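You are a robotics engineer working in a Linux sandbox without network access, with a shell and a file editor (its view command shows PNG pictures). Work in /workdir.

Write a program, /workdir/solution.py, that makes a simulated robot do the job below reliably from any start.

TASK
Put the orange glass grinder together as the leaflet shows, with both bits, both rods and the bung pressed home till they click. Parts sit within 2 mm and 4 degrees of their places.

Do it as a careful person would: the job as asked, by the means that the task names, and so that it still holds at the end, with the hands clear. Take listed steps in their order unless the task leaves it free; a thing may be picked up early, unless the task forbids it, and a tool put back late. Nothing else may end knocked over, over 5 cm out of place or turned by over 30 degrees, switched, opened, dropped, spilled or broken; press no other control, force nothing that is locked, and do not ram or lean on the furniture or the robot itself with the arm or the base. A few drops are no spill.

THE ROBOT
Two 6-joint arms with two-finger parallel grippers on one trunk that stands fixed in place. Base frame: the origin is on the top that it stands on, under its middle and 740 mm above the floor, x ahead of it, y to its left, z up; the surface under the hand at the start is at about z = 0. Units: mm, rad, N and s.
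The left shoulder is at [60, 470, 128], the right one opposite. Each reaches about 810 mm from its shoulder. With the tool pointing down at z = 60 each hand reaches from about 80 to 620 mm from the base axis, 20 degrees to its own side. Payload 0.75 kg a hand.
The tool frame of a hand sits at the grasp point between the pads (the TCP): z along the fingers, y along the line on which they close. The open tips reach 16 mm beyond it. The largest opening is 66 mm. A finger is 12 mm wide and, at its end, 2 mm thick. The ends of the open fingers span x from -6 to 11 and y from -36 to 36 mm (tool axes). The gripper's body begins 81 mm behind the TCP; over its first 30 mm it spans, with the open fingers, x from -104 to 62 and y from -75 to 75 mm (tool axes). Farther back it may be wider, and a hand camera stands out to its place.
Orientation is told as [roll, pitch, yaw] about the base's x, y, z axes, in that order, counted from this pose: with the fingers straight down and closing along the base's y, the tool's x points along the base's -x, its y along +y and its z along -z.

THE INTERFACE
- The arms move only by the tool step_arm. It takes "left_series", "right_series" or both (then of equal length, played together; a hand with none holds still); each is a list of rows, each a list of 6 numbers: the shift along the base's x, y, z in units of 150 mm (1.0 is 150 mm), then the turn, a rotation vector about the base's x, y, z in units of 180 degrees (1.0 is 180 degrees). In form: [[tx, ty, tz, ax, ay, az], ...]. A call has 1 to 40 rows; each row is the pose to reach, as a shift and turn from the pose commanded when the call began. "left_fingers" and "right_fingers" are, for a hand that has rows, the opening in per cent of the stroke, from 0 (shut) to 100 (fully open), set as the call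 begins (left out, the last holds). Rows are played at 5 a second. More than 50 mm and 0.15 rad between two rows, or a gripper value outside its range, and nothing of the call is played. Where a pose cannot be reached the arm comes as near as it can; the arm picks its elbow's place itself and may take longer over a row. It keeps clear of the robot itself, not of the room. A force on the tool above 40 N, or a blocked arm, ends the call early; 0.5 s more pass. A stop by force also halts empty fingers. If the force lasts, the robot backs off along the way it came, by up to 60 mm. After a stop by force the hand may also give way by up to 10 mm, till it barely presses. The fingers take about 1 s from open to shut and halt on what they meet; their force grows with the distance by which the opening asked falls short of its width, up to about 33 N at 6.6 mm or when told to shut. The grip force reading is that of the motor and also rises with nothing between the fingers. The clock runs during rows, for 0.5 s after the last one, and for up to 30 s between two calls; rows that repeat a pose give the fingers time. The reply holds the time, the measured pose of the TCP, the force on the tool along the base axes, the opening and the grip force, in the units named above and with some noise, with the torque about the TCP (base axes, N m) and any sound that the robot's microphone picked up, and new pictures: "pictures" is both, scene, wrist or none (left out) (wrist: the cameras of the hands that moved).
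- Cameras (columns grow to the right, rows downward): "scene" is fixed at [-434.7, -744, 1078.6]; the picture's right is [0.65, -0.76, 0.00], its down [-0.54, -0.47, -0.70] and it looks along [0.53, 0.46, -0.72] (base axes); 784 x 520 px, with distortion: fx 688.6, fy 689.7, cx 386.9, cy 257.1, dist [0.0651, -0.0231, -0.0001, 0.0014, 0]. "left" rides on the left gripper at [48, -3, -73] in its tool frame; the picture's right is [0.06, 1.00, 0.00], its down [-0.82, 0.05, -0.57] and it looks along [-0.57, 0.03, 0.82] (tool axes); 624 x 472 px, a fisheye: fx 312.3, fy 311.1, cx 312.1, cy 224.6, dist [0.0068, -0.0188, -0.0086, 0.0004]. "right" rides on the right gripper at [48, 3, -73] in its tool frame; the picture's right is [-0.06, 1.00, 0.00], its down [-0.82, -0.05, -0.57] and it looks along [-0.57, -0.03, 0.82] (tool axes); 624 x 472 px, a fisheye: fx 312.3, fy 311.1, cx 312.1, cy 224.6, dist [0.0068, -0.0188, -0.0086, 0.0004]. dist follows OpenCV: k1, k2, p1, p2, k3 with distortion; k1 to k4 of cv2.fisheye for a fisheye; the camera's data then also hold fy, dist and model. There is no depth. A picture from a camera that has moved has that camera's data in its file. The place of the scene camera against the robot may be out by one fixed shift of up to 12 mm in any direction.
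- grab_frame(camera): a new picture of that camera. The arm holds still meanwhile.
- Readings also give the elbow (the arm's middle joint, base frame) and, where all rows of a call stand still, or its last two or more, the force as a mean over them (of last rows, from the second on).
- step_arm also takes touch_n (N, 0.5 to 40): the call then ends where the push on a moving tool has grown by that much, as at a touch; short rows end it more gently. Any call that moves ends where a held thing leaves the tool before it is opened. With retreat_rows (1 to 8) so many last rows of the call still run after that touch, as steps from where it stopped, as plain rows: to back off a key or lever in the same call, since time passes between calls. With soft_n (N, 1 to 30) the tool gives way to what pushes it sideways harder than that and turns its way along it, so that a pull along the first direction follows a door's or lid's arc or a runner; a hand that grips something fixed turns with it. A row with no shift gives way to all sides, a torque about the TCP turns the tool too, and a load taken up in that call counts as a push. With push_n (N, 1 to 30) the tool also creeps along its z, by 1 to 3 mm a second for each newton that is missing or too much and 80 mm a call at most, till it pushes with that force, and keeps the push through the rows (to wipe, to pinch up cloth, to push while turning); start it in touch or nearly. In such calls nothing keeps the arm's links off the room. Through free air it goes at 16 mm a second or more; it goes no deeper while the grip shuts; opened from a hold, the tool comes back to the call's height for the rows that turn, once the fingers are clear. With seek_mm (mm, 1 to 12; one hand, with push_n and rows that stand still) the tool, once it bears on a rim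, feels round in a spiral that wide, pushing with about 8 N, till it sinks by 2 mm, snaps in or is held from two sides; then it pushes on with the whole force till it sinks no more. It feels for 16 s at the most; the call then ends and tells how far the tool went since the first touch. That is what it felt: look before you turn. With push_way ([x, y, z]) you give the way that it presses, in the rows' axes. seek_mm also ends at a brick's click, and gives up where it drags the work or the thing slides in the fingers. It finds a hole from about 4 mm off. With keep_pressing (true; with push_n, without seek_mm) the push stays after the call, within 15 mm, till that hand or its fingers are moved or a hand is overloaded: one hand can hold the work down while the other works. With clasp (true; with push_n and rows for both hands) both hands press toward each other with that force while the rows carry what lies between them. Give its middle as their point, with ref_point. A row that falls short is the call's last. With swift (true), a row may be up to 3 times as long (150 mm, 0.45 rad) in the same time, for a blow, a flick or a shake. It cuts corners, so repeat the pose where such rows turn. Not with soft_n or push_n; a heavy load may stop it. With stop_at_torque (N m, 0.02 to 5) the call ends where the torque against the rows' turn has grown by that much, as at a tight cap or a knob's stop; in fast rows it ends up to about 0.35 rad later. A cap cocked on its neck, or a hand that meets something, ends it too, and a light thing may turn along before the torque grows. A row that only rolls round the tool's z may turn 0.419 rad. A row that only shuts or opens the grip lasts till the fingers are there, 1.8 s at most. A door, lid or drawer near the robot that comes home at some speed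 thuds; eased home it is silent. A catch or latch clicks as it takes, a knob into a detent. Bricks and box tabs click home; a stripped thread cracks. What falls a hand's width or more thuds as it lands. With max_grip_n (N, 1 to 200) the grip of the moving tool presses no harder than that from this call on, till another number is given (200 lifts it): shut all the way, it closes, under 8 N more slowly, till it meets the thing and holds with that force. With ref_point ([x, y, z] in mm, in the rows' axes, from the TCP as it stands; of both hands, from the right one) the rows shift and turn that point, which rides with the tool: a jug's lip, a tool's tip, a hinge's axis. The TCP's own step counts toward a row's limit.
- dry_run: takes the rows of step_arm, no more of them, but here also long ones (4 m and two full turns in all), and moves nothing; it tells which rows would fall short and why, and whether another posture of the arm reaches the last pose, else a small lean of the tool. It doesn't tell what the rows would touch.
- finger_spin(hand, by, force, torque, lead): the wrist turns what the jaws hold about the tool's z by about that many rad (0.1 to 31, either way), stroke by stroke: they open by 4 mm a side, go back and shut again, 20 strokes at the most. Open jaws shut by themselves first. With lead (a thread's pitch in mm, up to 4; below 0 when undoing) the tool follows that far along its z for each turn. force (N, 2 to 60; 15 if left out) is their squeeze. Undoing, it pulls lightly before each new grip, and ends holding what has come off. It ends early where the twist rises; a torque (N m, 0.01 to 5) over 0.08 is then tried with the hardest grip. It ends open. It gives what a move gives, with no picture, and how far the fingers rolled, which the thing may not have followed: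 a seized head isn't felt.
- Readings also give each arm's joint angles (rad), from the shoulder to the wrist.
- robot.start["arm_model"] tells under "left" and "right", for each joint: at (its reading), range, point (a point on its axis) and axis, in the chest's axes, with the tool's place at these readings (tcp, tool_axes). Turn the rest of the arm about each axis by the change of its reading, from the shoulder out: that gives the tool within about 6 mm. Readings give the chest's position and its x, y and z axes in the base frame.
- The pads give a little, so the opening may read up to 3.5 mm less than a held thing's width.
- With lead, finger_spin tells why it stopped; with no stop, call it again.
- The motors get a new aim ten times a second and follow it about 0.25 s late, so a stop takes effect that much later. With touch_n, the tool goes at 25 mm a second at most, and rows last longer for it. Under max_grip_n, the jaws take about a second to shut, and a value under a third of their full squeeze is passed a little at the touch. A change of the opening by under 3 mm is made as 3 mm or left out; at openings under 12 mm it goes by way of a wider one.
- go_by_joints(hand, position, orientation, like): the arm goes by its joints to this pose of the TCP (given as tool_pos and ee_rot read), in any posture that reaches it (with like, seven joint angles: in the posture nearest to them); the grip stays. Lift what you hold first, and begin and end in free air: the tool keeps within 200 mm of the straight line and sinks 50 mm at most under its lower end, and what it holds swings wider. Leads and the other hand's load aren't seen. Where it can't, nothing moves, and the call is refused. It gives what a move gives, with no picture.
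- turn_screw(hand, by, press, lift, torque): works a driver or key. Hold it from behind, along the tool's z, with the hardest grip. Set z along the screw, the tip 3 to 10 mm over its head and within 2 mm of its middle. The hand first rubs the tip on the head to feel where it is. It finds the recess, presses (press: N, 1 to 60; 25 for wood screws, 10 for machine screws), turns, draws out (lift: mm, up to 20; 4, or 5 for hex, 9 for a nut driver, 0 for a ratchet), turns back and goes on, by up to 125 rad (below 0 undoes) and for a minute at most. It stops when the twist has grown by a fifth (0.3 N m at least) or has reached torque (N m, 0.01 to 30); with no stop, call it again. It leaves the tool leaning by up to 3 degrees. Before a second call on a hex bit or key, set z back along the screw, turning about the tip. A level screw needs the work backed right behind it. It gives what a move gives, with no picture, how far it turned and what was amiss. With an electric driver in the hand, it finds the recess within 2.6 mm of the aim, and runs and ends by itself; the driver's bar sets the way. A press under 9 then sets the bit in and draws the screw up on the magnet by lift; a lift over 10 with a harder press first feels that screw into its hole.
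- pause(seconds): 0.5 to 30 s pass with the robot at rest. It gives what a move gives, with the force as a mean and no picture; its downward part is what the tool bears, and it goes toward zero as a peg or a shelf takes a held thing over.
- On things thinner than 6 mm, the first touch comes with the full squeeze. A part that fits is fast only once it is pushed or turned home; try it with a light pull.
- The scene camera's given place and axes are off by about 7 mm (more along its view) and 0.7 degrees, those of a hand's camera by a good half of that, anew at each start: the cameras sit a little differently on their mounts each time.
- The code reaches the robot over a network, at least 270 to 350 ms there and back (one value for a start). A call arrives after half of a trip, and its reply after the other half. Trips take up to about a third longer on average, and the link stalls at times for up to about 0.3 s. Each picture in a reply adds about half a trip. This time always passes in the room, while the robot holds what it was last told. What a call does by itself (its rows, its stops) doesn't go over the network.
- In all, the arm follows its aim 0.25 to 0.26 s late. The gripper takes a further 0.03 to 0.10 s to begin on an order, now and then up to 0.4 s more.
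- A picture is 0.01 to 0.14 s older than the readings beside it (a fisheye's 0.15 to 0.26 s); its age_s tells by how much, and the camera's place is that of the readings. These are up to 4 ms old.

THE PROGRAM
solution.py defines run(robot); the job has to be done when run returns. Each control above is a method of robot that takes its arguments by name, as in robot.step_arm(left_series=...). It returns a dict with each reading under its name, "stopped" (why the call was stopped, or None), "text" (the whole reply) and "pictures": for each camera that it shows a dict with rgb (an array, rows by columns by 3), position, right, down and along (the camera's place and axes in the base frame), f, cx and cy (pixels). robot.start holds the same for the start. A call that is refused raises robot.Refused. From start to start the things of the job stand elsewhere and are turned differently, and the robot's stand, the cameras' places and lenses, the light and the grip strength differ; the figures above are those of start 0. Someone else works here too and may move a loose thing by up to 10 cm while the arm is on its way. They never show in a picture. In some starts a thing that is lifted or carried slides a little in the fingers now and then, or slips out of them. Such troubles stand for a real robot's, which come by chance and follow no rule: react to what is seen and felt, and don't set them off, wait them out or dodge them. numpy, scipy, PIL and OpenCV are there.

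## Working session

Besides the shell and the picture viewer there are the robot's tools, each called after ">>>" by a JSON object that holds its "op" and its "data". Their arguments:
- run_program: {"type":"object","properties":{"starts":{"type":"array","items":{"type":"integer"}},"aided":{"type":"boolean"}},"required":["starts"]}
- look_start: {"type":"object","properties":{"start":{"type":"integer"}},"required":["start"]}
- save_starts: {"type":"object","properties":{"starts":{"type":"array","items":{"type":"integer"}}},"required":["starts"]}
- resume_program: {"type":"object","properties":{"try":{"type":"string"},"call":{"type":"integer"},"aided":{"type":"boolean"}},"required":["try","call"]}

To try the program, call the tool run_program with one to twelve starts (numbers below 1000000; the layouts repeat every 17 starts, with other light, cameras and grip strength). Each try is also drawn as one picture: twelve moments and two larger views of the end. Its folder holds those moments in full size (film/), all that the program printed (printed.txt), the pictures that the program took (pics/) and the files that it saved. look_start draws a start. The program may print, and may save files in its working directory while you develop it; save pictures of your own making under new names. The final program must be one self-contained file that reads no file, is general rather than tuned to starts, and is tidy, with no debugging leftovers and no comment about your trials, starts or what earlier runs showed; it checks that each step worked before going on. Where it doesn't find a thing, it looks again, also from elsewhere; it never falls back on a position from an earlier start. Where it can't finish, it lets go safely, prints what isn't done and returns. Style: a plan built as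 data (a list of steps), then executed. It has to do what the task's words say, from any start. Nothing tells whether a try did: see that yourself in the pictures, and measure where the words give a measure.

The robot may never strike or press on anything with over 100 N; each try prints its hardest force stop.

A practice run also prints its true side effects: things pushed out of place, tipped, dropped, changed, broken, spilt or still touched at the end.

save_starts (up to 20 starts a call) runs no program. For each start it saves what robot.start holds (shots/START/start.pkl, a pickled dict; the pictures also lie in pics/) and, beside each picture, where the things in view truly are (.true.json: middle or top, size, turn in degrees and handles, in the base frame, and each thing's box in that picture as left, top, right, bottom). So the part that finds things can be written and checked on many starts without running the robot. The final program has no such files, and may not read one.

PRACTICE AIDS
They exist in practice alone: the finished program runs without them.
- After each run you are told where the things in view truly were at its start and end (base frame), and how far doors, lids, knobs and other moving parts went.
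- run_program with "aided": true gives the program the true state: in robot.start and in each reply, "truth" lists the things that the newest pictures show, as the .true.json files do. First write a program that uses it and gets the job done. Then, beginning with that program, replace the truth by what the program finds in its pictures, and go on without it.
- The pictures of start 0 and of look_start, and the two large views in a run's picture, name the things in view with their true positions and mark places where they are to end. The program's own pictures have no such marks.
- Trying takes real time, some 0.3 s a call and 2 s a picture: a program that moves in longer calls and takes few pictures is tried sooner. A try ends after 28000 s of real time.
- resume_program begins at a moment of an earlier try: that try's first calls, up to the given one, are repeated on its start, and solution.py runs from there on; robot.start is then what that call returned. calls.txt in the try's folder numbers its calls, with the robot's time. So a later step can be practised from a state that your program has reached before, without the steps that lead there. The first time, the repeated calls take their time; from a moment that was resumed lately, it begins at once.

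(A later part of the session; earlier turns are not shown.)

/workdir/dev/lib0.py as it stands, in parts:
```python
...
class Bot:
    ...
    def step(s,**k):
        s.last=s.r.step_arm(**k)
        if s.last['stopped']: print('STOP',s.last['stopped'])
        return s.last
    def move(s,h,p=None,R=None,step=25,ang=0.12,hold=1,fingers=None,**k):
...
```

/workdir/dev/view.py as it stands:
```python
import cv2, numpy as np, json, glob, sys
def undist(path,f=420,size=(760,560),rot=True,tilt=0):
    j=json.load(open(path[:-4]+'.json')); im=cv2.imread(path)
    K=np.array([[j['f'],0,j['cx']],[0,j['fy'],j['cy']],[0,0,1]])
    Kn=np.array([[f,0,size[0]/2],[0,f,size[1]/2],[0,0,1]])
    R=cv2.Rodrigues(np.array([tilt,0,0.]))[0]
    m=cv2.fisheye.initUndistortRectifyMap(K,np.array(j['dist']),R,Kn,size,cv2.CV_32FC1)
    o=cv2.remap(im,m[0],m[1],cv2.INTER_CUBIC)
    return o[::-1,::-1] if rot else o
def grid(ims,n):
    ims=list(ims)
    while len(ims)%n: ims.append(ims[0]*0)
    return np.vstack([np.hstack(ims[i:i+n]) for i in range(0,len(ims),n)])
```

```bash
cd /workdir/dev; python3 -c "
from view import *
fs=sorted(glob.glob('../runs/004_start1/pics/0*.png'))[3:]
print(fs)
ims=[cv2.convertScaleAbs(cv2.imread(f),alpha=1.4) for f in fs]
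up=lambda i: cv2.resize(i,None,fx=1.3,fy=1.3,interpolation=cv2.INTER_CUBIC)
cv2.imwrite('../tmp/a.png',grid(map(up,ims[0:6]),2))
cv2.imwrite('../tmp/b.png',grid([cv2.resize(i[60:280,200:420],None,fx=2.4,fy=2.4,interpolation=cv2.INTER_CUBIC) for i in ims[6:12]],3))
cv2.imwrite('../tmp/c.png',grid(map(up,ims[12:20]),2))
"
```

```text
['../runs/004_start1/pics/006_right.png', '../runs/004_start1/pics/010_right.png', '../runs/004_start1/pics/013_right.png', '../runs/004_start1/pics/018_right.png', '../runs/004_start1/pics/022_right.png', '../runs/004_start1/pics/027_right.png', '../runs/004_start1/pics/032_right.png', '../runs/004_start1/pics/037_right.png', '../runs/004_start1/pics/042_right.png', '../runs/004_start1/pics/047_right.png', '../runs/004_start1/pics/052_right.png', '../runs/004_start1/pics/057_right.png', '../runs/004_start1/pics/062_left.png', '../runs/004_start1/pics/067_left.png', '../runs/004_start1/pics/073_left.png', '../runs/004_start1/pics/078_left.png', '../runs/004_start1/pics/081_left.png', '../runs/004_start1/pics/086_left.png', '../runs/004_start1/pics/091_left.png', '../runs/004_start1/pics/096_left.png']
```

View /workdir/tmp/a.png

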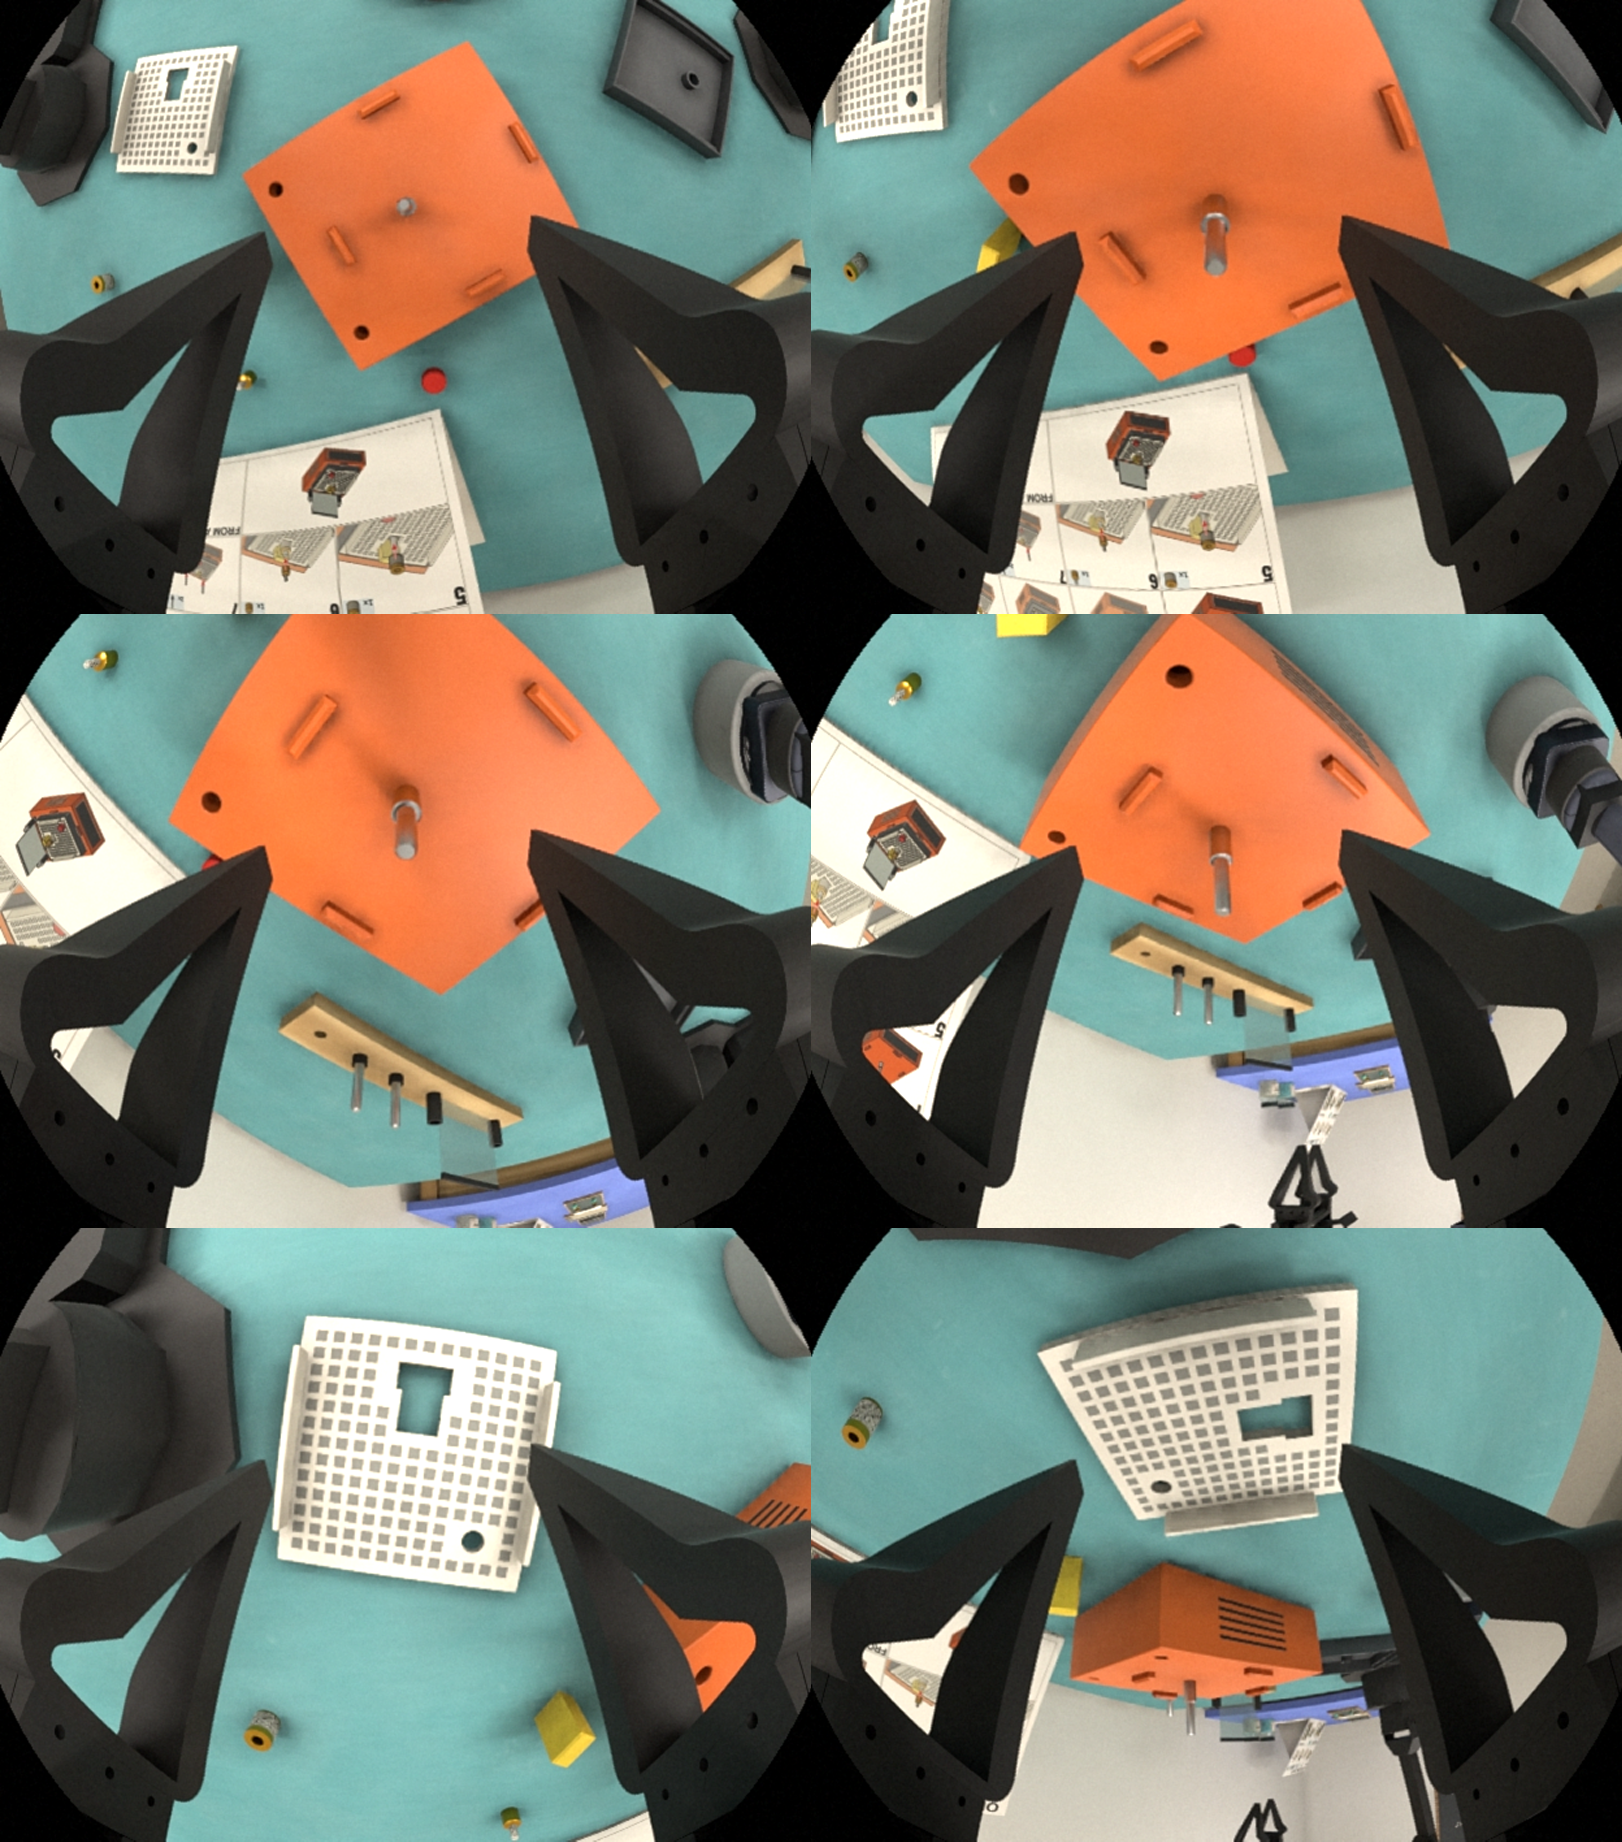

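View /workdir/tmp/b.png

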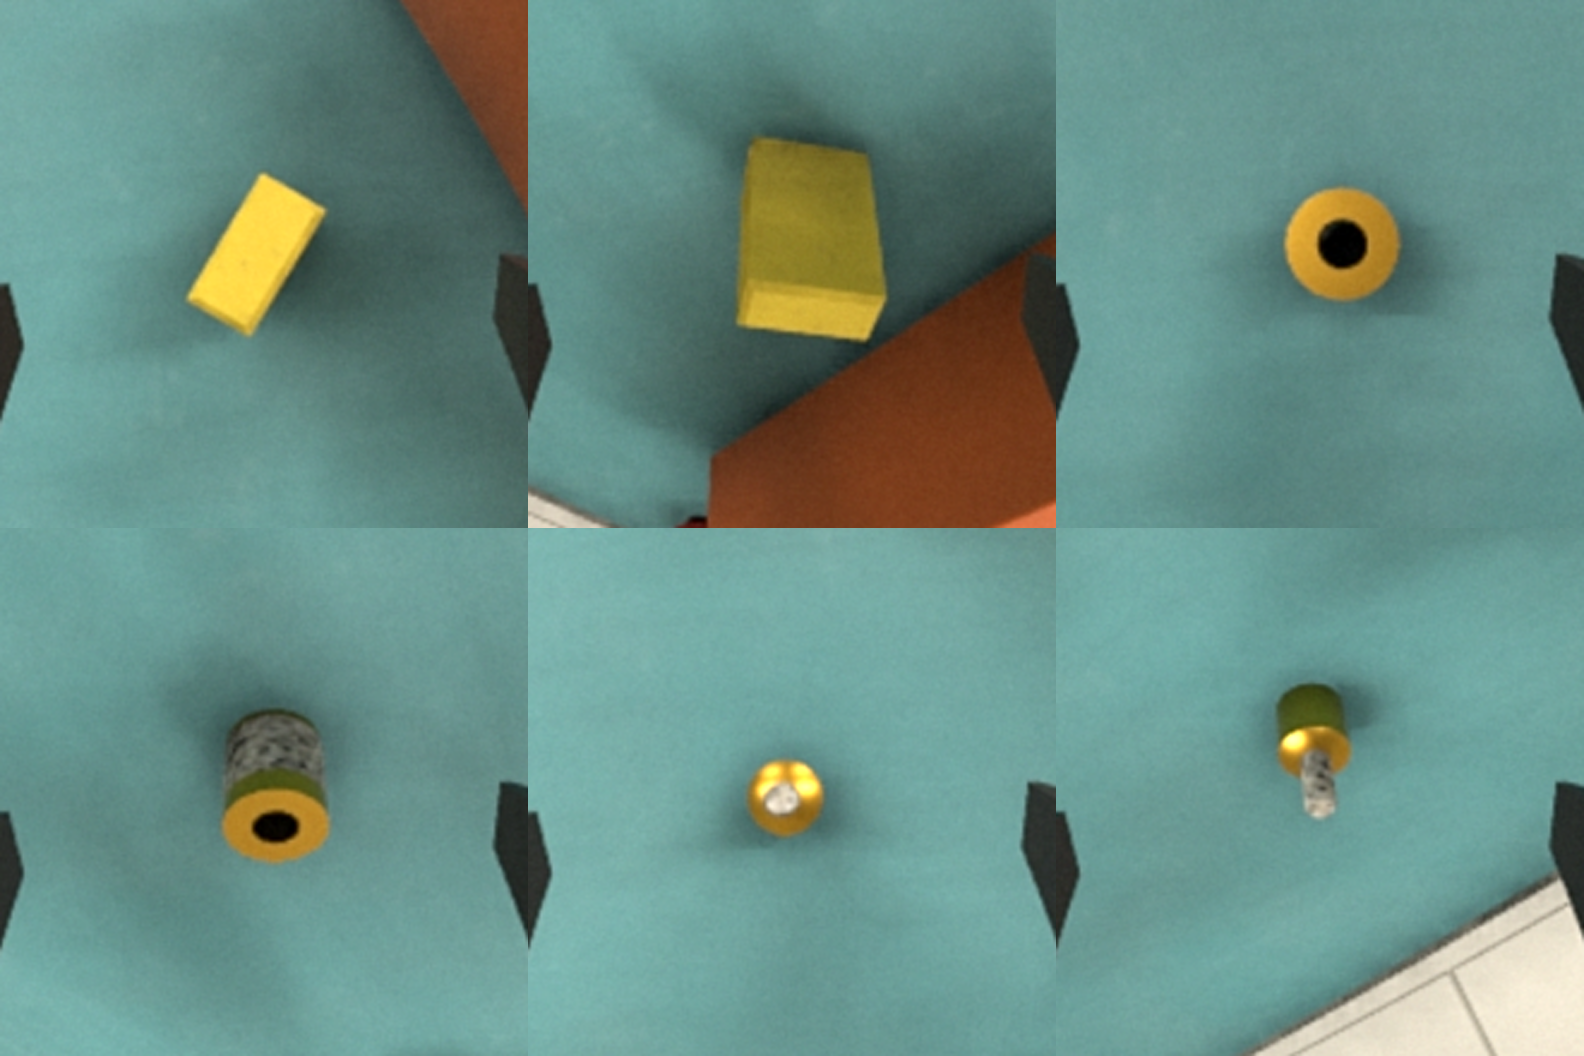

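View /workdir/tmp/c.png

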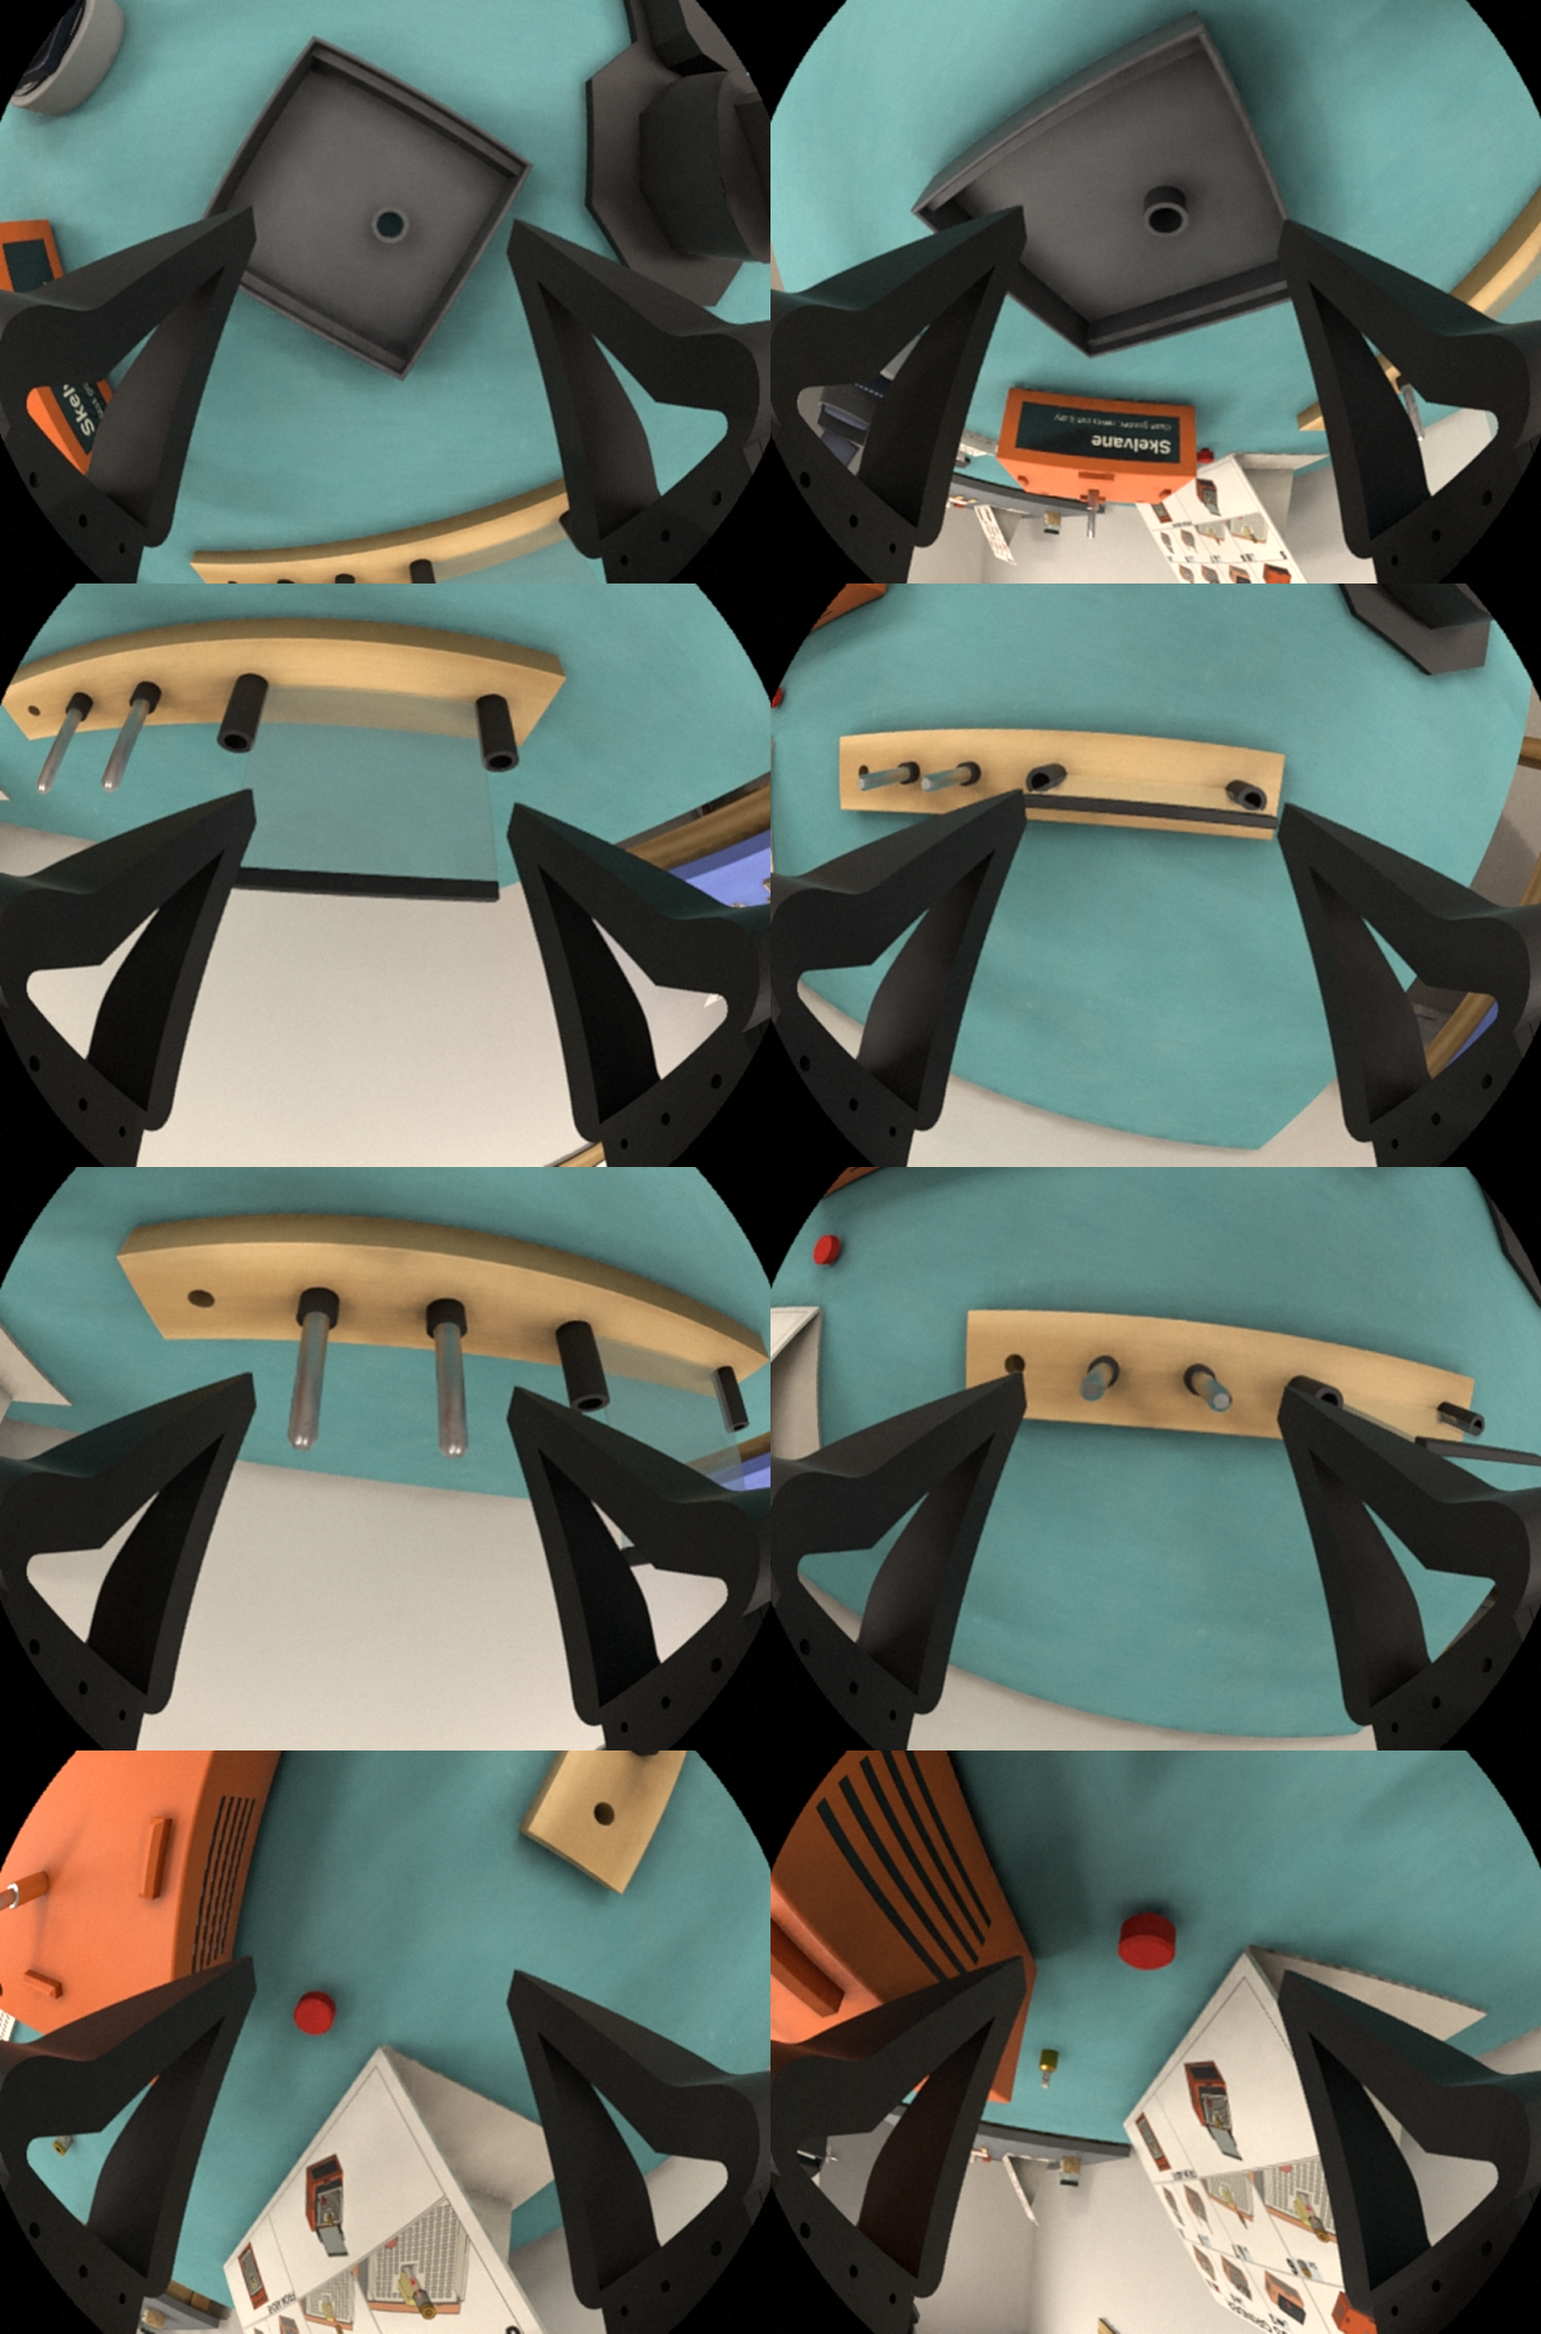

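```bash
cd /workdir; cat > dev/e3.py <<'EOF'
def run(robot):
    b=Bot(robot)
    h='right'
    b.move('left',[300,300,250])
    b.move(h,[250,-60,190],hold=3)
    L=[]
    cmd=np.zeros(6)
    def rel(d,tag,n=2,rows=None):
        nonlocal cmd
        d=np.array(d,float)
        sc=np.r_[[150]*3,[np.pi]*3]
        rr=[list(map(float,d/sc))]*n if rows is None else [list(map(float,np.array(x)/sc)) for x in rows]
        r=b.step(right_series=rr)
        cmd=cmd+d
        L.append((tag,cmd.copy(),{k:v for k,v in r.items() if k not in('truth','pictures')}))
    for ax in range(3):
        e=np.zeros(6); e[ax]=1
        for s,n in((1,10),(-1,20),(1,10)):
            for i in range(n): rel(e*s*1.5,f'ax{ax}')
    for i in range(4): 
        r=robot.pause(seconds=1.0); L.append(('pause',cmd.copy(),{k:v for k,v in r.items() if k not in('truth','pictures')}))
    for ax in range(3,6):
        e=np.zeros(6); e[ax]=1
        for s,n in((1,5),(-1,10),(1,5)):
            for i in range(n): rel(e*s*0.008,f'ax{ax}')
    pickle.dump((robot.start['arm_model'],L),open('log.pkl','wb'))
EOF
cat dev/lib0.py dev/e3.py > solution.py
```

```text
(no output)
```

>>> {"op": "run_program", "data": {"starts": [1]}}

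```text
start 1: the program ran to its end; ended at 245 s after 186 calls; force stops 0; side effects: none; picture: runs/005_start1/film.png
truly, at the start (base frame, mm): grinder motor base middle [244.0, -48.0, 63.0], turned -155.0 degrees; grinder water pan middle [117.0, 228.0, 13.0], turned -27.0 degrees; grinder work grid middle [111.0, -276.0, 12.0], turned 76.0 degrees; wick sponge middle [277.0, -201.0, 23.0], turned 143.0 degrees; splash shield middle [352.0, 343.0, 69.0], turned -71.0 degrees; large grinding bit middle [274.0, -390.0, 11.0], turned -95.0 degrees; small grinding bit middle [387.0, -225.0, 15.0], turned -29.0 degrees; filler bung middle [397.0, -46.0, 10.0], turned 143.0 degrees; shield rod middle [391.0, 229.0, 42.0], turned -71.0 degrees; shield rod middle [407.0, 182.0, 42.0], turned -71.0 degrees; draining stand middle [378.0, 267.0, 16.0], turned -71.0 degrees; grinder leaflet middle [569.0, -228.0, 133.0], turned -78.0 degrees
truly, at the end (base frame, mm): grinder motor base middle [244.0, -48.0, 63.0], turned -155.0 degrees; grinder water pan middle [117.0, 228.0, 13.0], turned -27.0 degrees; grinder work grid middle [111.0, -276.0, 12.0], turned 76.0 degrees; wick sponge middle [277.0, -201.0, 23.0], turned 143.0 degrees; splash shield middle [352.0, 343.0, 69.0], turned -71.0 degrees; large grinding bit middle [274.0, -390.0, 11.0], turned -95.0 degrees; small grinding bit middle [387.0, -225.0, 15.0], turned -29.0 degrees; filler bung middle [397.0, -46.0, 10.0], turned 143.0 degrees; shield rod middle [391.0, 229.0, 42.0], turned -71.0 degrees; shield rod middle [407.0, 182.0, 42.0], turned -71.0 degrees; draining stand middle [378.0, 267.0, 16.0], turned -71.0 degrees; grinder leaflet middle [569.0, -228.0, 133.0],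 turned -78.0 degrees
```

```bash
cd /workdir/dev; python3 -c "import matplotlib; print(matplotlib.__version__)"; cat > an1.py <<'EOF'
import pickle, numpy as np
from scipy.spatial.transform import Rotation as Rot
np.set_printoptions(precision=1,suppress=True,linewidth=200)
am,L=pickle.load(open('../runs/005_start1/log.pkl','rb'))
p0=np.array(L[0][2]['right_tool_pos']);q0=np.array(L[0][2]['right_joint angles'])
print(q0)
for i,(t,c,r) in enumerate(L):
    if i%2==0: print(t,c[:3],c[3:]*1000,np.array(r['right_tool_pos'])-p0,np.array(r['right_ee_rot'])*1000,((np.array(r['right_joint angles'])-q0)*1000)[[0,1,3,4,5,6]],np.array(r['right_mean force']))
EOF
python3 an1.py
```

```text
[ 1.1  0.3  0.   1.3 -0.   1.6  1.1]Traceback (most recent call last):
  File "<string>", line 1, in <module>
    import matplotlib; print(matplotlib.__version__)
    ^^^^^^^^^^^^^^^^^
ModuleNotFoundError: No module named 'matplotlib'
Traceback (most recent call last):
  File "/workdir/dev/an1.py", line 8, in <module>
    if i%2==0: print(t,c[:3],c[3:]*1000,np.array(r['right_tool_pos'])-p0,np.array(r['right_ee_rot'])*1000,((np.array(r['right_joint angles'])-q0)*1000)[[0,1,3,4,5,6]],np.array(r['right_mean force']))
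                                                                                                                                                                                ~^^^^^^^^^^^^^^^^^^^^
KeyError: 'right_mean force'
```

```bash
cd /workdir/dev; sed -i "s/r\['right_mean force'\]/r['right_force']/" an1.py; python3 an1.py; python3 -c "
import pickle
am,L=pickle.load(open('../runs/005_start1/log.pkl','rb'));print(L[3][2])"
```

```text
[ 1.1  0.3  0.   1.3 -0.   1.6  1.1]
ax0 [1.5 0.  0. ] [0. 0. 0.] [0. 0. 0.] [-20.   7.   2.] [0. 0. 0. 0. 0. 0.] [ 0.7  3.3 -1.2]
ax0 [4.5 0.  0. ] [0. 0. 0.] [ 1.3 -0.5  0.7] [-17.   7.   2.] [-3. -1.  0.  0.  0. -4.] [1.5 4.6 0.4]
ax0 [7.5 0.  0. ] [0. 0. 0.] [ 4.2 -1.7  0.9] [-17.   7.   2.] [-10.  -1.  -1.   0.   0. -11.] [-2.8 -5.7 -4.5]
ax0 [10.5  0.   0. ] [0. 0. 0.] [ 7.  -1.1  6.7] [-10.   2.   2.] [-14.  -1. -21.   0.  10. -14.] [-3.9 -8.8 -5.1]
ax0 [13.5  0.   0. ] [0. 0. 0.] [ 9.9 -1.7  7.5] [-7.  0.  2.] [-21.   0. -24.   0.  12. -19.] [-3.7 -6.5 -2.9]
ax0 [13.5  0.   0. ] [0. 0. 0.] [11.1 -1.5  8.8] [-5. -2.  2.] [-22.   0. -29.   0.  12. -23.] [-1.7 -4.1 -0.8]
ax0 [10.5  0.   0. ] [0. 0. 0.] [ 9.8 -1.3  7.7] [-9.  0.  2.] [-21.   0. -26.  -1.  12. -19.] [2.2 4.3 4.2]
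ax0 [7.5 0.  0. ] [0. 0. 0.] [ 7.4 -1.4  4.8] [-12.   2.   2.] [-15.   0. -15.  -1.   7. -14.] [2.2 3.3 1.1]
ax0 [4.5 0.  0. ] [0. 0. 0.] [ 5.  -0.6  4.3] [-14.   2.   2.] [-10.   0. -14.  -1.   7.  -9.] [4.6 8.5 3. ]
ax0 [1.5 0.  0. ] [0. 0. 0.] [ 1.9 -1.3  1.8] [-21.   5.   2.] [-3.  0. -5. -1.  7. -4.] [5.8 9.4 3. ]
ax0 [-1.5  0.   0. ] [0. 0. 0.] [-0.9 -0.6  0.5] [-23.   7.   2.] [ 2. -1.  0. -1.  3.  3.] [5.5 9.6 2.6]
ax0 [-4.5  0.   0. ] [0. 0. 0.] [-4.2 -0.6 -1.8] [-28.   8.   2.] [ 9. -3. 11. -1.  0. 10.] [ 7.1 12.2  2.7]
ax0 [-7.5  0.   0. ] [0. 0. 0.] [-7.3  0.3 -1.8] [-28.   8.   2.] [16. -3. 13. -1.  0. 17.] [ 5.9 11.8  3.7]
ax0 [-10.5   0.    0. ] [0. 0. 0.] [-10.1   0.7  -3. ] [-30.   8.   2.] [23. -5. 20. -1. -4. 22.] [ 5.5 11.9  3.5]
ax0 [-13.5   0.    0. ] [0. 0. 0.] [-14.    0.1  -4.1] [-33.   9.   2.] [ 30. -10.  32.  -1.  -7.  29.] [ 6.8 13.7  4.3]
ax0 [-13.5   0.    0. ] [0. 0. 0.] [-15.9  -0.4  -3.5] [-32.   9.   2.] [ 33. -15.  37.  -1.  -7.  33.] [ 2.1  5.3 -1.5]
ax0 [-10.5   0.    0. ] [0. 0. 0.] [-13.7  -1.6  -2.9] [-32.   9.   2.] [ 28. -17.  37.  -1.  -7.  28.] [ 0.1  2.  -3.2]
ax0 [-7.5  0.   0. ] [0. 0. 0.] [-10.7  -1.1  -0.1] [-25.   5.   1.] [ 23. -17.  28.  -1.  -7.  22.] [-2.5 -4.8 -6.1]
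ax0 [-4.5  0.   0. ] [0. 0. 0.] [-7.8 -2.   0.8] [-21.   5.   2.] [ 16. -19.  25.  -1.  -5.  15.] [-1.8 -2.  -2.3]
ax0 [-1.5  0.   0. ] [0. 0. 0.] [-4.7 -2.3  2.8] [-18.   4.   2.] [  9. -19.  20.  -1.  -4.   8.] [-3.6 -7.  -5.3]
ax1 [0.  1.5 0. ] [0. 0. 0.] [-2.8 -1.3  6.5] [-11.   0.   2.] [  7. -19.   7.  -1.   0.   7.] [-4.5 -9.3 -4.4]
ax1 [0.  4.5 0. ] [0. 0. 0.] [-2.   1.1  8.8] [-4. -4.  2.] [  7. -14.  -8.  -1.   5.   7.] [ -5.  -12.4  -4.2]
ax1 [0.  7.5 0. ] [0. 0. 0.] [-1.1  3.3  8.9] [-5. -4.  2.] [  7.  -3. -24.  -1.  10.   8.] [ -5.7 -11.6  -5.7]
ax1 [ 0.  10.5  0. ] [0. 0. 0.] [-0.7  6.5  8.8] [-5. -4.  2.] [  9.   9. -41.  -1.  16.  10.] [ -5.1 -13.1  -5.6]
ax1 [ 0.  13.5  0. ] [0. 0. 0.] [-0.8  9.3  8.6] [-5. -4.  2.] [ 12.  18. -55.  -1.  21.  12.] [ -5.3 -12.1  -5.1]
ax1 [ 0.  13.5  0. ] [0. 0. 0.] [-1.4 11.6  9.2] [-5. -4.  2.] [ 14.  25. -68.  -1.  26.  15.] [-0.9 -4.3  0.3]
ax1 [ 0.  10.5  0. ] [0. 0. 0.] [-1.9 10.4  6.1] [-10.   0.   2.] [ 16.  25. -57.  -1.  22.  15.] [2.8 7.9 4.6]
ax1 [0.  7.5 0. ] [0. 0. 0.] [-2.6  8.1  1. ] [-21.   3.   2.] [ 14.  25. -41.  -1.  17.  15.] [ 4.  10.3  3.8]
ax1 [0.  4.5 0. ] [0. 0. 0.] [-2.6  5.5 -3.6] [-32.   9.   2.] [ 12.  23. -22.  -1.  10.  12.] [ 5.3 13.1  4.2]
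ax1 [0.  1.5 0. ] [0. 0. 0.] [-2.6  2.  -4.9] [-33.  11.   2.] [ 9. 13. -1. -1.  3.  8.] [ 5.9 13.9  3.2]
ax1 [ 0.  -1.5  0. ] [0. 0. 0.] [-2.   0.  -5.1] [-33.  11.   2.] [ 5.  7.  7. -1.  0.  5.] [ 6.  13.8  2. ]
ax1 [ 0.  -4.5  0. ] [0. 0. 0.] [-2.3 -3.1 -4.8] [-33.  11.   2.] [ 4. -3. 23. -1. -5.  3.] [ 5.6 13.5  3.8]
ax1 [ 0.  -7.5  0. ] [0. 0. 0.] [-2.  -6.3 -3.8] [-33.  11.   2.] [  0. -14.  35.  -1.  -7.   0.] [ 5.9 14.4  3.7]
ax1 [  0.  -10.5   0. ] [0. 0. 0.] [-1.9 -9.6 -3.4] [-33.  11.   2.] [ -3. -24.  49.  -1. -11.  -4.] [ 5.3 12.8  2.9]
ax1 [  0.  -13.5   0. ] [0. 0. 0.] [ -1.8 -12.7  -3.7] [-33.  11.   2.] [ -7. -35.  67.  -1. -18.  -7.] [ 5.7 12.5  2.6]
ax1 [  0.  -13.5   0. ] [0. 0. 0.] [ -0.8 -13.7  -3.4] [-32.  11.   2.] [-10. -36.  68.  -1. -18.  -9.] [ 5.3 11.9  2.9]
ax1 [  0.  -10.5   0. ] [0. 0. 0.] [ -1.  -12.5  -0.9] [-26.   7.   2.] [ -9. -38.  61.  -1. -16.  -7.] [-1.9 -4.  -5.5]
ax1 [ 0.  -7.5  0. ] [0. 0. 0.] [ -0.6 -10.    4.2] [-16.   2.   1.] [ -7. -38.  44.  -1.  -9.  -6.] [-3.  -6.8 -5.1]
ax1 [ 0.  -4.5  0. ] [0. 0. 0.] [-0.9 -7.6  8.6] [-9. -1.  2.] [ -3. -38.  30.  -1.  -5.  -4.] [ -3.8 -10.4  -4.9]
ax1 [ 0.  -1.5  0. ] [0. 0. 0.] [-1.5 -5.5  9.9] [-6. -4.  1.] [ -2. -35.  20.  -1.  -2.   0.] [ -4.9 -11.3  -5.2]
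ax2 [0.  0.  1.5] [0. 0. 0.] [-1.3 -3.  10.5] [-6. -4.  1.] [  2. -26.   6.  -1.   3.   1.] [-3.4 -8.  -3.7]
ax2 [0.  0.  4.5] [0. 0. 0.] [-1.6 -3.4 12.2] [-9. -2.  4.] [  2. -26.  -3.  -1.  14.   1.] [ -4.4 -11.5  -5.7]
ax2 [0.  0.  7.5] [0. 0. 0.] [-1.4 -2.8 15.9] [-5. -4.  3.] [  2. -24. -15.  -1.  24.   1.] [ -5.3 -11.3  -5.4]
ax2 [ 0.   0.  10.5] [0. 0. 0.] [-1.7 -2.8 17.8] [-7. -2.  3.] [  2. -24. -22.  -1.  31.   1.] [ -4.7 -10.9  -6.1]
ax2 [ 0.   0.  13.5] [0. 0. 0.] [-2.  -3.1 20.8] [-9. -2.  3.] [  2. -22. -35.  -1.  43.   1.] [ -5.3 -10.9  -5.5]
ax2 [ 0.   0.  13.5] [0. 0. 0.] [-1.7 -2.5 22.4] [-7. -2.  3.] [  2. -22. -41.  -1.  49.   1.] [ -4.7 -10.1  -3.8]
ax2 [ 0.   0.  10.5] [0. 0. 0.] [-1.2 -1.9 20.8] [-3. -4.  3.] [  2. -22. -36.  -1.  40.   1.] [1.8 1.8 4. ]
ax2 [0.  0.  7.5] [0. 0. 0.] [-1.  -1.6 18.6] [-3. -4.  3.] [  2. -21. -29.  -1.  31.   1.] [1.9 4.2 4.6]
ax2 [0.  0.  4.5] [0. 0. 0.] [-1.  -1.1 16.8] [-2. -5.  3.] [  2. -21. -24.  -1.  24.   1.] [-0.7 -0.5  2.5]
ax2 [0.  0.  1.5] [0. 0. 0.] [-0.9 -1.2 12.6] [-3. -4.  3.] [  2. -21. -10.  -1.  12.   1.] [2.3 3.  5.2]
ax2 [ 0.   0.  -1.5] [0. 0. 0.] [-1.1 -1.6  8.3] [-7. -4.  4.] [  2. -21.   4.  -1.   2.   1.] [ 0.5 -0.3  2.3]
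ax2 [ 0.   0.  -4.5] [0. 0. 0.] [-1.1 -1.7  4.7] [-5. -4.  3.] [  2. -19.  14.  -1. -12.   1.] [2.1 4.7 4.3]
ax2 [ 0.   0.  -7.5] [0. 0. 0.] [-1.4 -2.1 -0.4] [-9. -2.  4.] [  2. -19.  32.  -1. -25.   1.] [2.4 6.6 5.4]
ax2 [  0.    0.  -10.5] [0. 0. 0.] [-1.4 -2.2 -1.6] [-7. -2.  4.] [  2. -19.  35.  -1. -30.   1.] [2.7 4.8 3.7]
ax2 [  0.    0.  -13.5] [0. 0. 0.] [-1.6 -2.5 -5.9] [-9. -2.  4.] [  4. -19.  49.  -1. -42.   3.] [2.1 6.  3.5]
ax2 [  0.    0.  -13.5] [0. 0. 0.] [-1.8 -2.4 -6.8] [-9. -2.  4.] [  4. -19.  53.  -1. -46.   3.] [ 0.2  0.8 -0.3]
ax2 [  0.    0.  -10.5] [0. 0. 0.] [-2.3 -3.6 -6.3] [-16.   2.   4.] [  4. -19.  51.  -1. -39.   3.] [-3.4 -7.1 -3.9]
ax2 [ 0.   0.  -7.5] [0. 0. 0.] [-2.1 -3.3 -4. ] [-14.   2.   4.] [  4. -19.  42.  -1. -30.   3.] [-2.2 -6.9 -4.4]
ax2 [ 0.   0.  -4.5] [0. 0. 0.] [-2.  -2.9  1. ] [-14.   0.   4.] [  4. -19.  27.  -1. -14.   3.] [-3.9 -8.8 -4.8]
ax2 [ 0.   0.  -1.5] [0. 0. 0.] [-1.7 -2.1  4.2] [-10.   0.   3.] [  4. -19.  14.  -1.  -7.   3.] [-2.4 -7.9 -4.8]
pause [0. 0. 0.] [0. 0. 0.] [-1.8 -2.2  5. ] [-12.   0.   3.] [  4. -19.  11.  -1.  -2.   3.] [-2.8 -7.1 -3.9]
pause [0. 0. 0.] [0. 0. 0.] [-1.8 -1.6  5.7] [-10.  -2.   3.] [  4. -17.   9.  -1.  -2.   3.] [-2.4 -6.4 -3.2]
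ax3 [0. 0. 0.] [8. 0. 0.] [-1.8 -0.8  5.4] [-5.  0.  4.] [  4. -17.   9.   0.  -7.   3.] [2.8 7.2 3.6]
ax3 [0. 0. 0.] [24.  0.  0.] [-1.6 -0.7 -0.2] [-2.  4.  3.] [  2. -17.  28.   4. -28.   0.] [ 3.8 10.8  3.1]
ax3 [0. 0. 0.] [40.  0.  0.] [-1.4  0.2 -1.8] [7. 7. 3.] [ -2. -19.  35.  12. -39.  -4.] [4.1 9.6 2.2]
ax3 [0. 0. 0.] [24.  0.  0.] [-1.  -0.6 -1.4] [6. 5. 4.] [ -2. -21.  35.   9. -37.  -4.] [ 2.3  2.8 -1.1]
ax3 [0. 0. 0.] [8. 0. 0.] [-1.3 -2.4  3. ] [-4.  5.  3.] [ -2. -21.  21.   5. -16.  -4.] [-1.4 -5.2 -4.3]
ax3 [0. 0. 0.] [-8.  0.  0.] [-1.6 -2.2  8.2] [-11.  -3.   5.] [  4. -21.   4.  -3.   3.   1.] [-1.5 -5.2 -1.9]
ax3 [0. 0. 0.] [-24.   0.   0.] [-1.7 -3.7  9.5] [-28.  -4.   5.] [  5. -12. -12. -12.  28.   1.] [ -5.4 -11.5  -4.7]
ax3 [0. 0. 0.] [-40.   0.   0.] [-2.2 -3.5  8.9] [-49.   0.   5.] [ 11.   0. -29. -19.  52.   7.] [ -5.4 -11.6  -4.7]
ax3 [0. 0. 0.] [-24.   0.   0.] [-1.5 -1.6  8.5] [-38.  -3.   6.] [ 11.   2. -29. -17.  42.   7.] [2.  3.4 3.4]
ax3 [0. 0. 0.] [-8.  0.  0.] [-2.3 -0.1  3.4] [-31.   0.   5.] [  9.   2. -14. -10.  21.   7.] [3.1 8.7 4.4]
ax4 [0. 0. 0.] [0. 8. 0.] [-1.3  0.5  0.3] [-21.   8.   7.] [ 4.  0. -1.  2.  3.  0.] [ 3.4 10.1  3.6]
ax4 [0. 0. 0.] [ 0. 24.  0.] [-1.8 -0.2  0.4] [-19.  21.   5.] [-2.  0. -1. 14.  7. -7.] [ 0.9  1.9 -0.9]
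ax4 [0. 0. 0.] [ 0. 40.  0.] [-2.3 -2.2  1.2] [-23.  39.   2.] [-10.   0.  -3.  28.  19.  -9.] [-3.7 -6.5 -4.7]
ax4 [0. 0. 0.] [ 0. 24.  0.] [-1.2 -1.4  3. ] [-16.  33.   2.] [-10.   0.  -8.  26.  17.  -9.] [3.  4.7 2.5]
ax4 [0. 0. 0.] [0. 8. 0.] [-0.8 -0.8  0.9] [-19.  18.   2.] [-3. -1. -1. 11.  7. -4.] [5.3 9.6 3.1]
ax4 [0. 0. 0.] [ 0. -8.  0.] [-0.8 -1.3 -1.5] [-26.   1.   4.] [ 4. -1.  9. -7. -2.  3.] [3.9 6.9 1.3]
ax4 [0. 0. 0.] [  0. -24.   0.] [ 0.1 -0.2 -2.1] [-23. -10.   4.] [  7.  -3.  13. -15. -12.   7.] [ 6.3 12.3  4.1]
ax4 [0. 0. 0.] [  0. -40.   0.] [-0.6 -0.5 -4.3] [-31. -28.   3.] [ 18.  -5.  21. -35. -21.  17.] [ 6.8 13.1  3.9]
ax4 [0. 0. 0.] [  0. -24.   0.] [-2.2 -0.6 -3.9] [-30. -17.   2.] [ 16.  -7.  23. -26. -18.  17.] [ 1.   3.9 -3. ]
ax4 [0. 0. 0.] [ 0. -8.  0.] [-2.5 -1.3 -1.2] [-24.   0.   2.] [ 7. -7. 16. -7. -7.  8.] [-2.4 -3.4 -5.3]
ax5 [0. 0. 0.] [0. 0. 8.] [-3.3 -2.   0.3] [-25.   5.  11.] [ 7. -8. 11. -3.  2. -2.] [-1.9 -2.1 -3.7]
ax5 [0. 0. 0.] [ 0.  0. 24.] [-2.9 -1.7  0.9] [-23.   9.  27.] [  4.  -8.  11.   0.   2. -19.] [-0.2  1.9 -0.5]
ax5 [0. 0. 0.] [ 0.  0. 40.] [-2.3 -1.3  1.2] [-19.   5.  37.] [  4.  -8.   9.  -1.  -2. -32.] [0.  0.9 0.1]
ax5 [0. 0. 0.] [ 0.  0. 24.] [-2.6 -1.5  2.1] [-17.   9.  33.] [  4.  -8.   7.   2.   2. -28.] [-4.5 -6.6 -4.6]
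ax5 [0. 0. 0.] [0. 0. 8.] [-1.5 -0.9  2.6] [-16.   2.   9.] [  4. -10.   6.  -1.  -2.  -4.] [-1.4 -1.8 -2.2]
ax5 [0. 0. 0.] [ 0.  0. -8.] [-1.7 -0.8  2.8] [-15.   4.   0.] [  4. -10.   6.  -1.  -2.   5.] [0.4 1.6 0.7]
ax5 [0. 0. 0.] [  0.   0. -24.] [-1.6 -0.8  3.2] [-14.   3. -16.] [  4. -10.   6.   0.  -2.  22.] [-2.1 -3.7 -3. ]
ax5 [0. 0. 0.] [  0.   0. -40.] [-1.4 -0.9  3.4] [-14.   2. -33.] [  4. -10.   6.  -1.  -2.  40.] [1.4 1.1 0.1]
ax5 [0. 0. 0.] [  0.   0. -24.] [-1.5 -0.9  3.5] [-14.   3. -24.] [  2. -10.   6.   0.  -2.  29.] [1.6 5.1 2.2]
ax5 [0. 0. 0.] [ 0.  0. -8.] [-1.  -1.   3.3] [-14.   2. -16.] [  2. -10.   6.  -1.  -2.  21.] [-1.2 -1.4 -2.3]
{'stopped': None, 'text': "clock: 10.0\nleft_tool_pos: [302.3, 298.5, 250.2]\nleft_ee_rot: [0.011, 0.021, -0.002]\nleft_force: [4.7, -3.9, 3.3]\nleft_moment: [0.15, 0.06, 0.03]\nleft_grip_width: 66.0\nleft_finger_force: 0.0\nleft_joint angles: [0.614, -0.19, 0.0, 1.709, 0.003, 1.648, 0.613]\nleft_elbow: [60.9, 468.8, 434.2]\nright_tool_pos: [253.4, -61.1, 185.4]\nright_ee_rot: [-0.017, 0.007, 0.002]\nright_force: [0.8, 2.1, -0.8]\nright_moment: [-0.04, 0.06, -0.06]\nright_grip_width: 66.0\nright_finger_force: 0.1\nright_joint angles: [1.129, 0.339, 0.0, 1.251, -0.002, 1.571, 1.126]\nright_elbow: [126.9, -329.0, 390.9]\nright joints allow a turn about the tool's z of: [1.92, -4.189]\nchest position: [0.2, 0.1, 128.1]\nchest axes: [[1.0, 0.0, 0.0], [0.0, 1.0, 0.0], [0.0, 0.0, 1.0]]", 'clock': 10.0, 'left_tool_pos': [302.3, 298.5, 250.2], 'left_ee_rot': [0.011, 0.021, -0.002], 'left_force': [4.7, -3.9, 3.3], 'left_moment': [0.15, 0.06, 0.03], 'left_grip_width': 66.0, 'left_finger_force': 0.0, 'left_joint angles': [0.614, -0.19, 0.0, 1.709, 0.003, 1.648, 0.613], 'left_elbow': [60.9, 468.8, 434.2], 'right_tool_pos': [253.4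, -61.1, 185.4], 'right_ee_rot': [-0.017, 0.007, 0.002], 'right_force': [0.8, 2.1, -0.8], 'right_moment': [-0.04, 0.06, -0.06], 'right_grip_width': 66.0, 'right_finger_force': 0.1, 'right_joint angles': [1.129, 0.339, 0.0, 1.251, -0.002, 1.571, 1.126], 'right_elbow': [126.9, -329.0, 390.9], "right joints allow a turn about the tool's z of": [1.92, -4.189], 'chest position': [0.2, 0.1, 128.1], 'chest axes': [[1.0, 0.0, 0.0], [0.0, 1.0, 0.0], [0.0, 0.0, 1.0]]}
```

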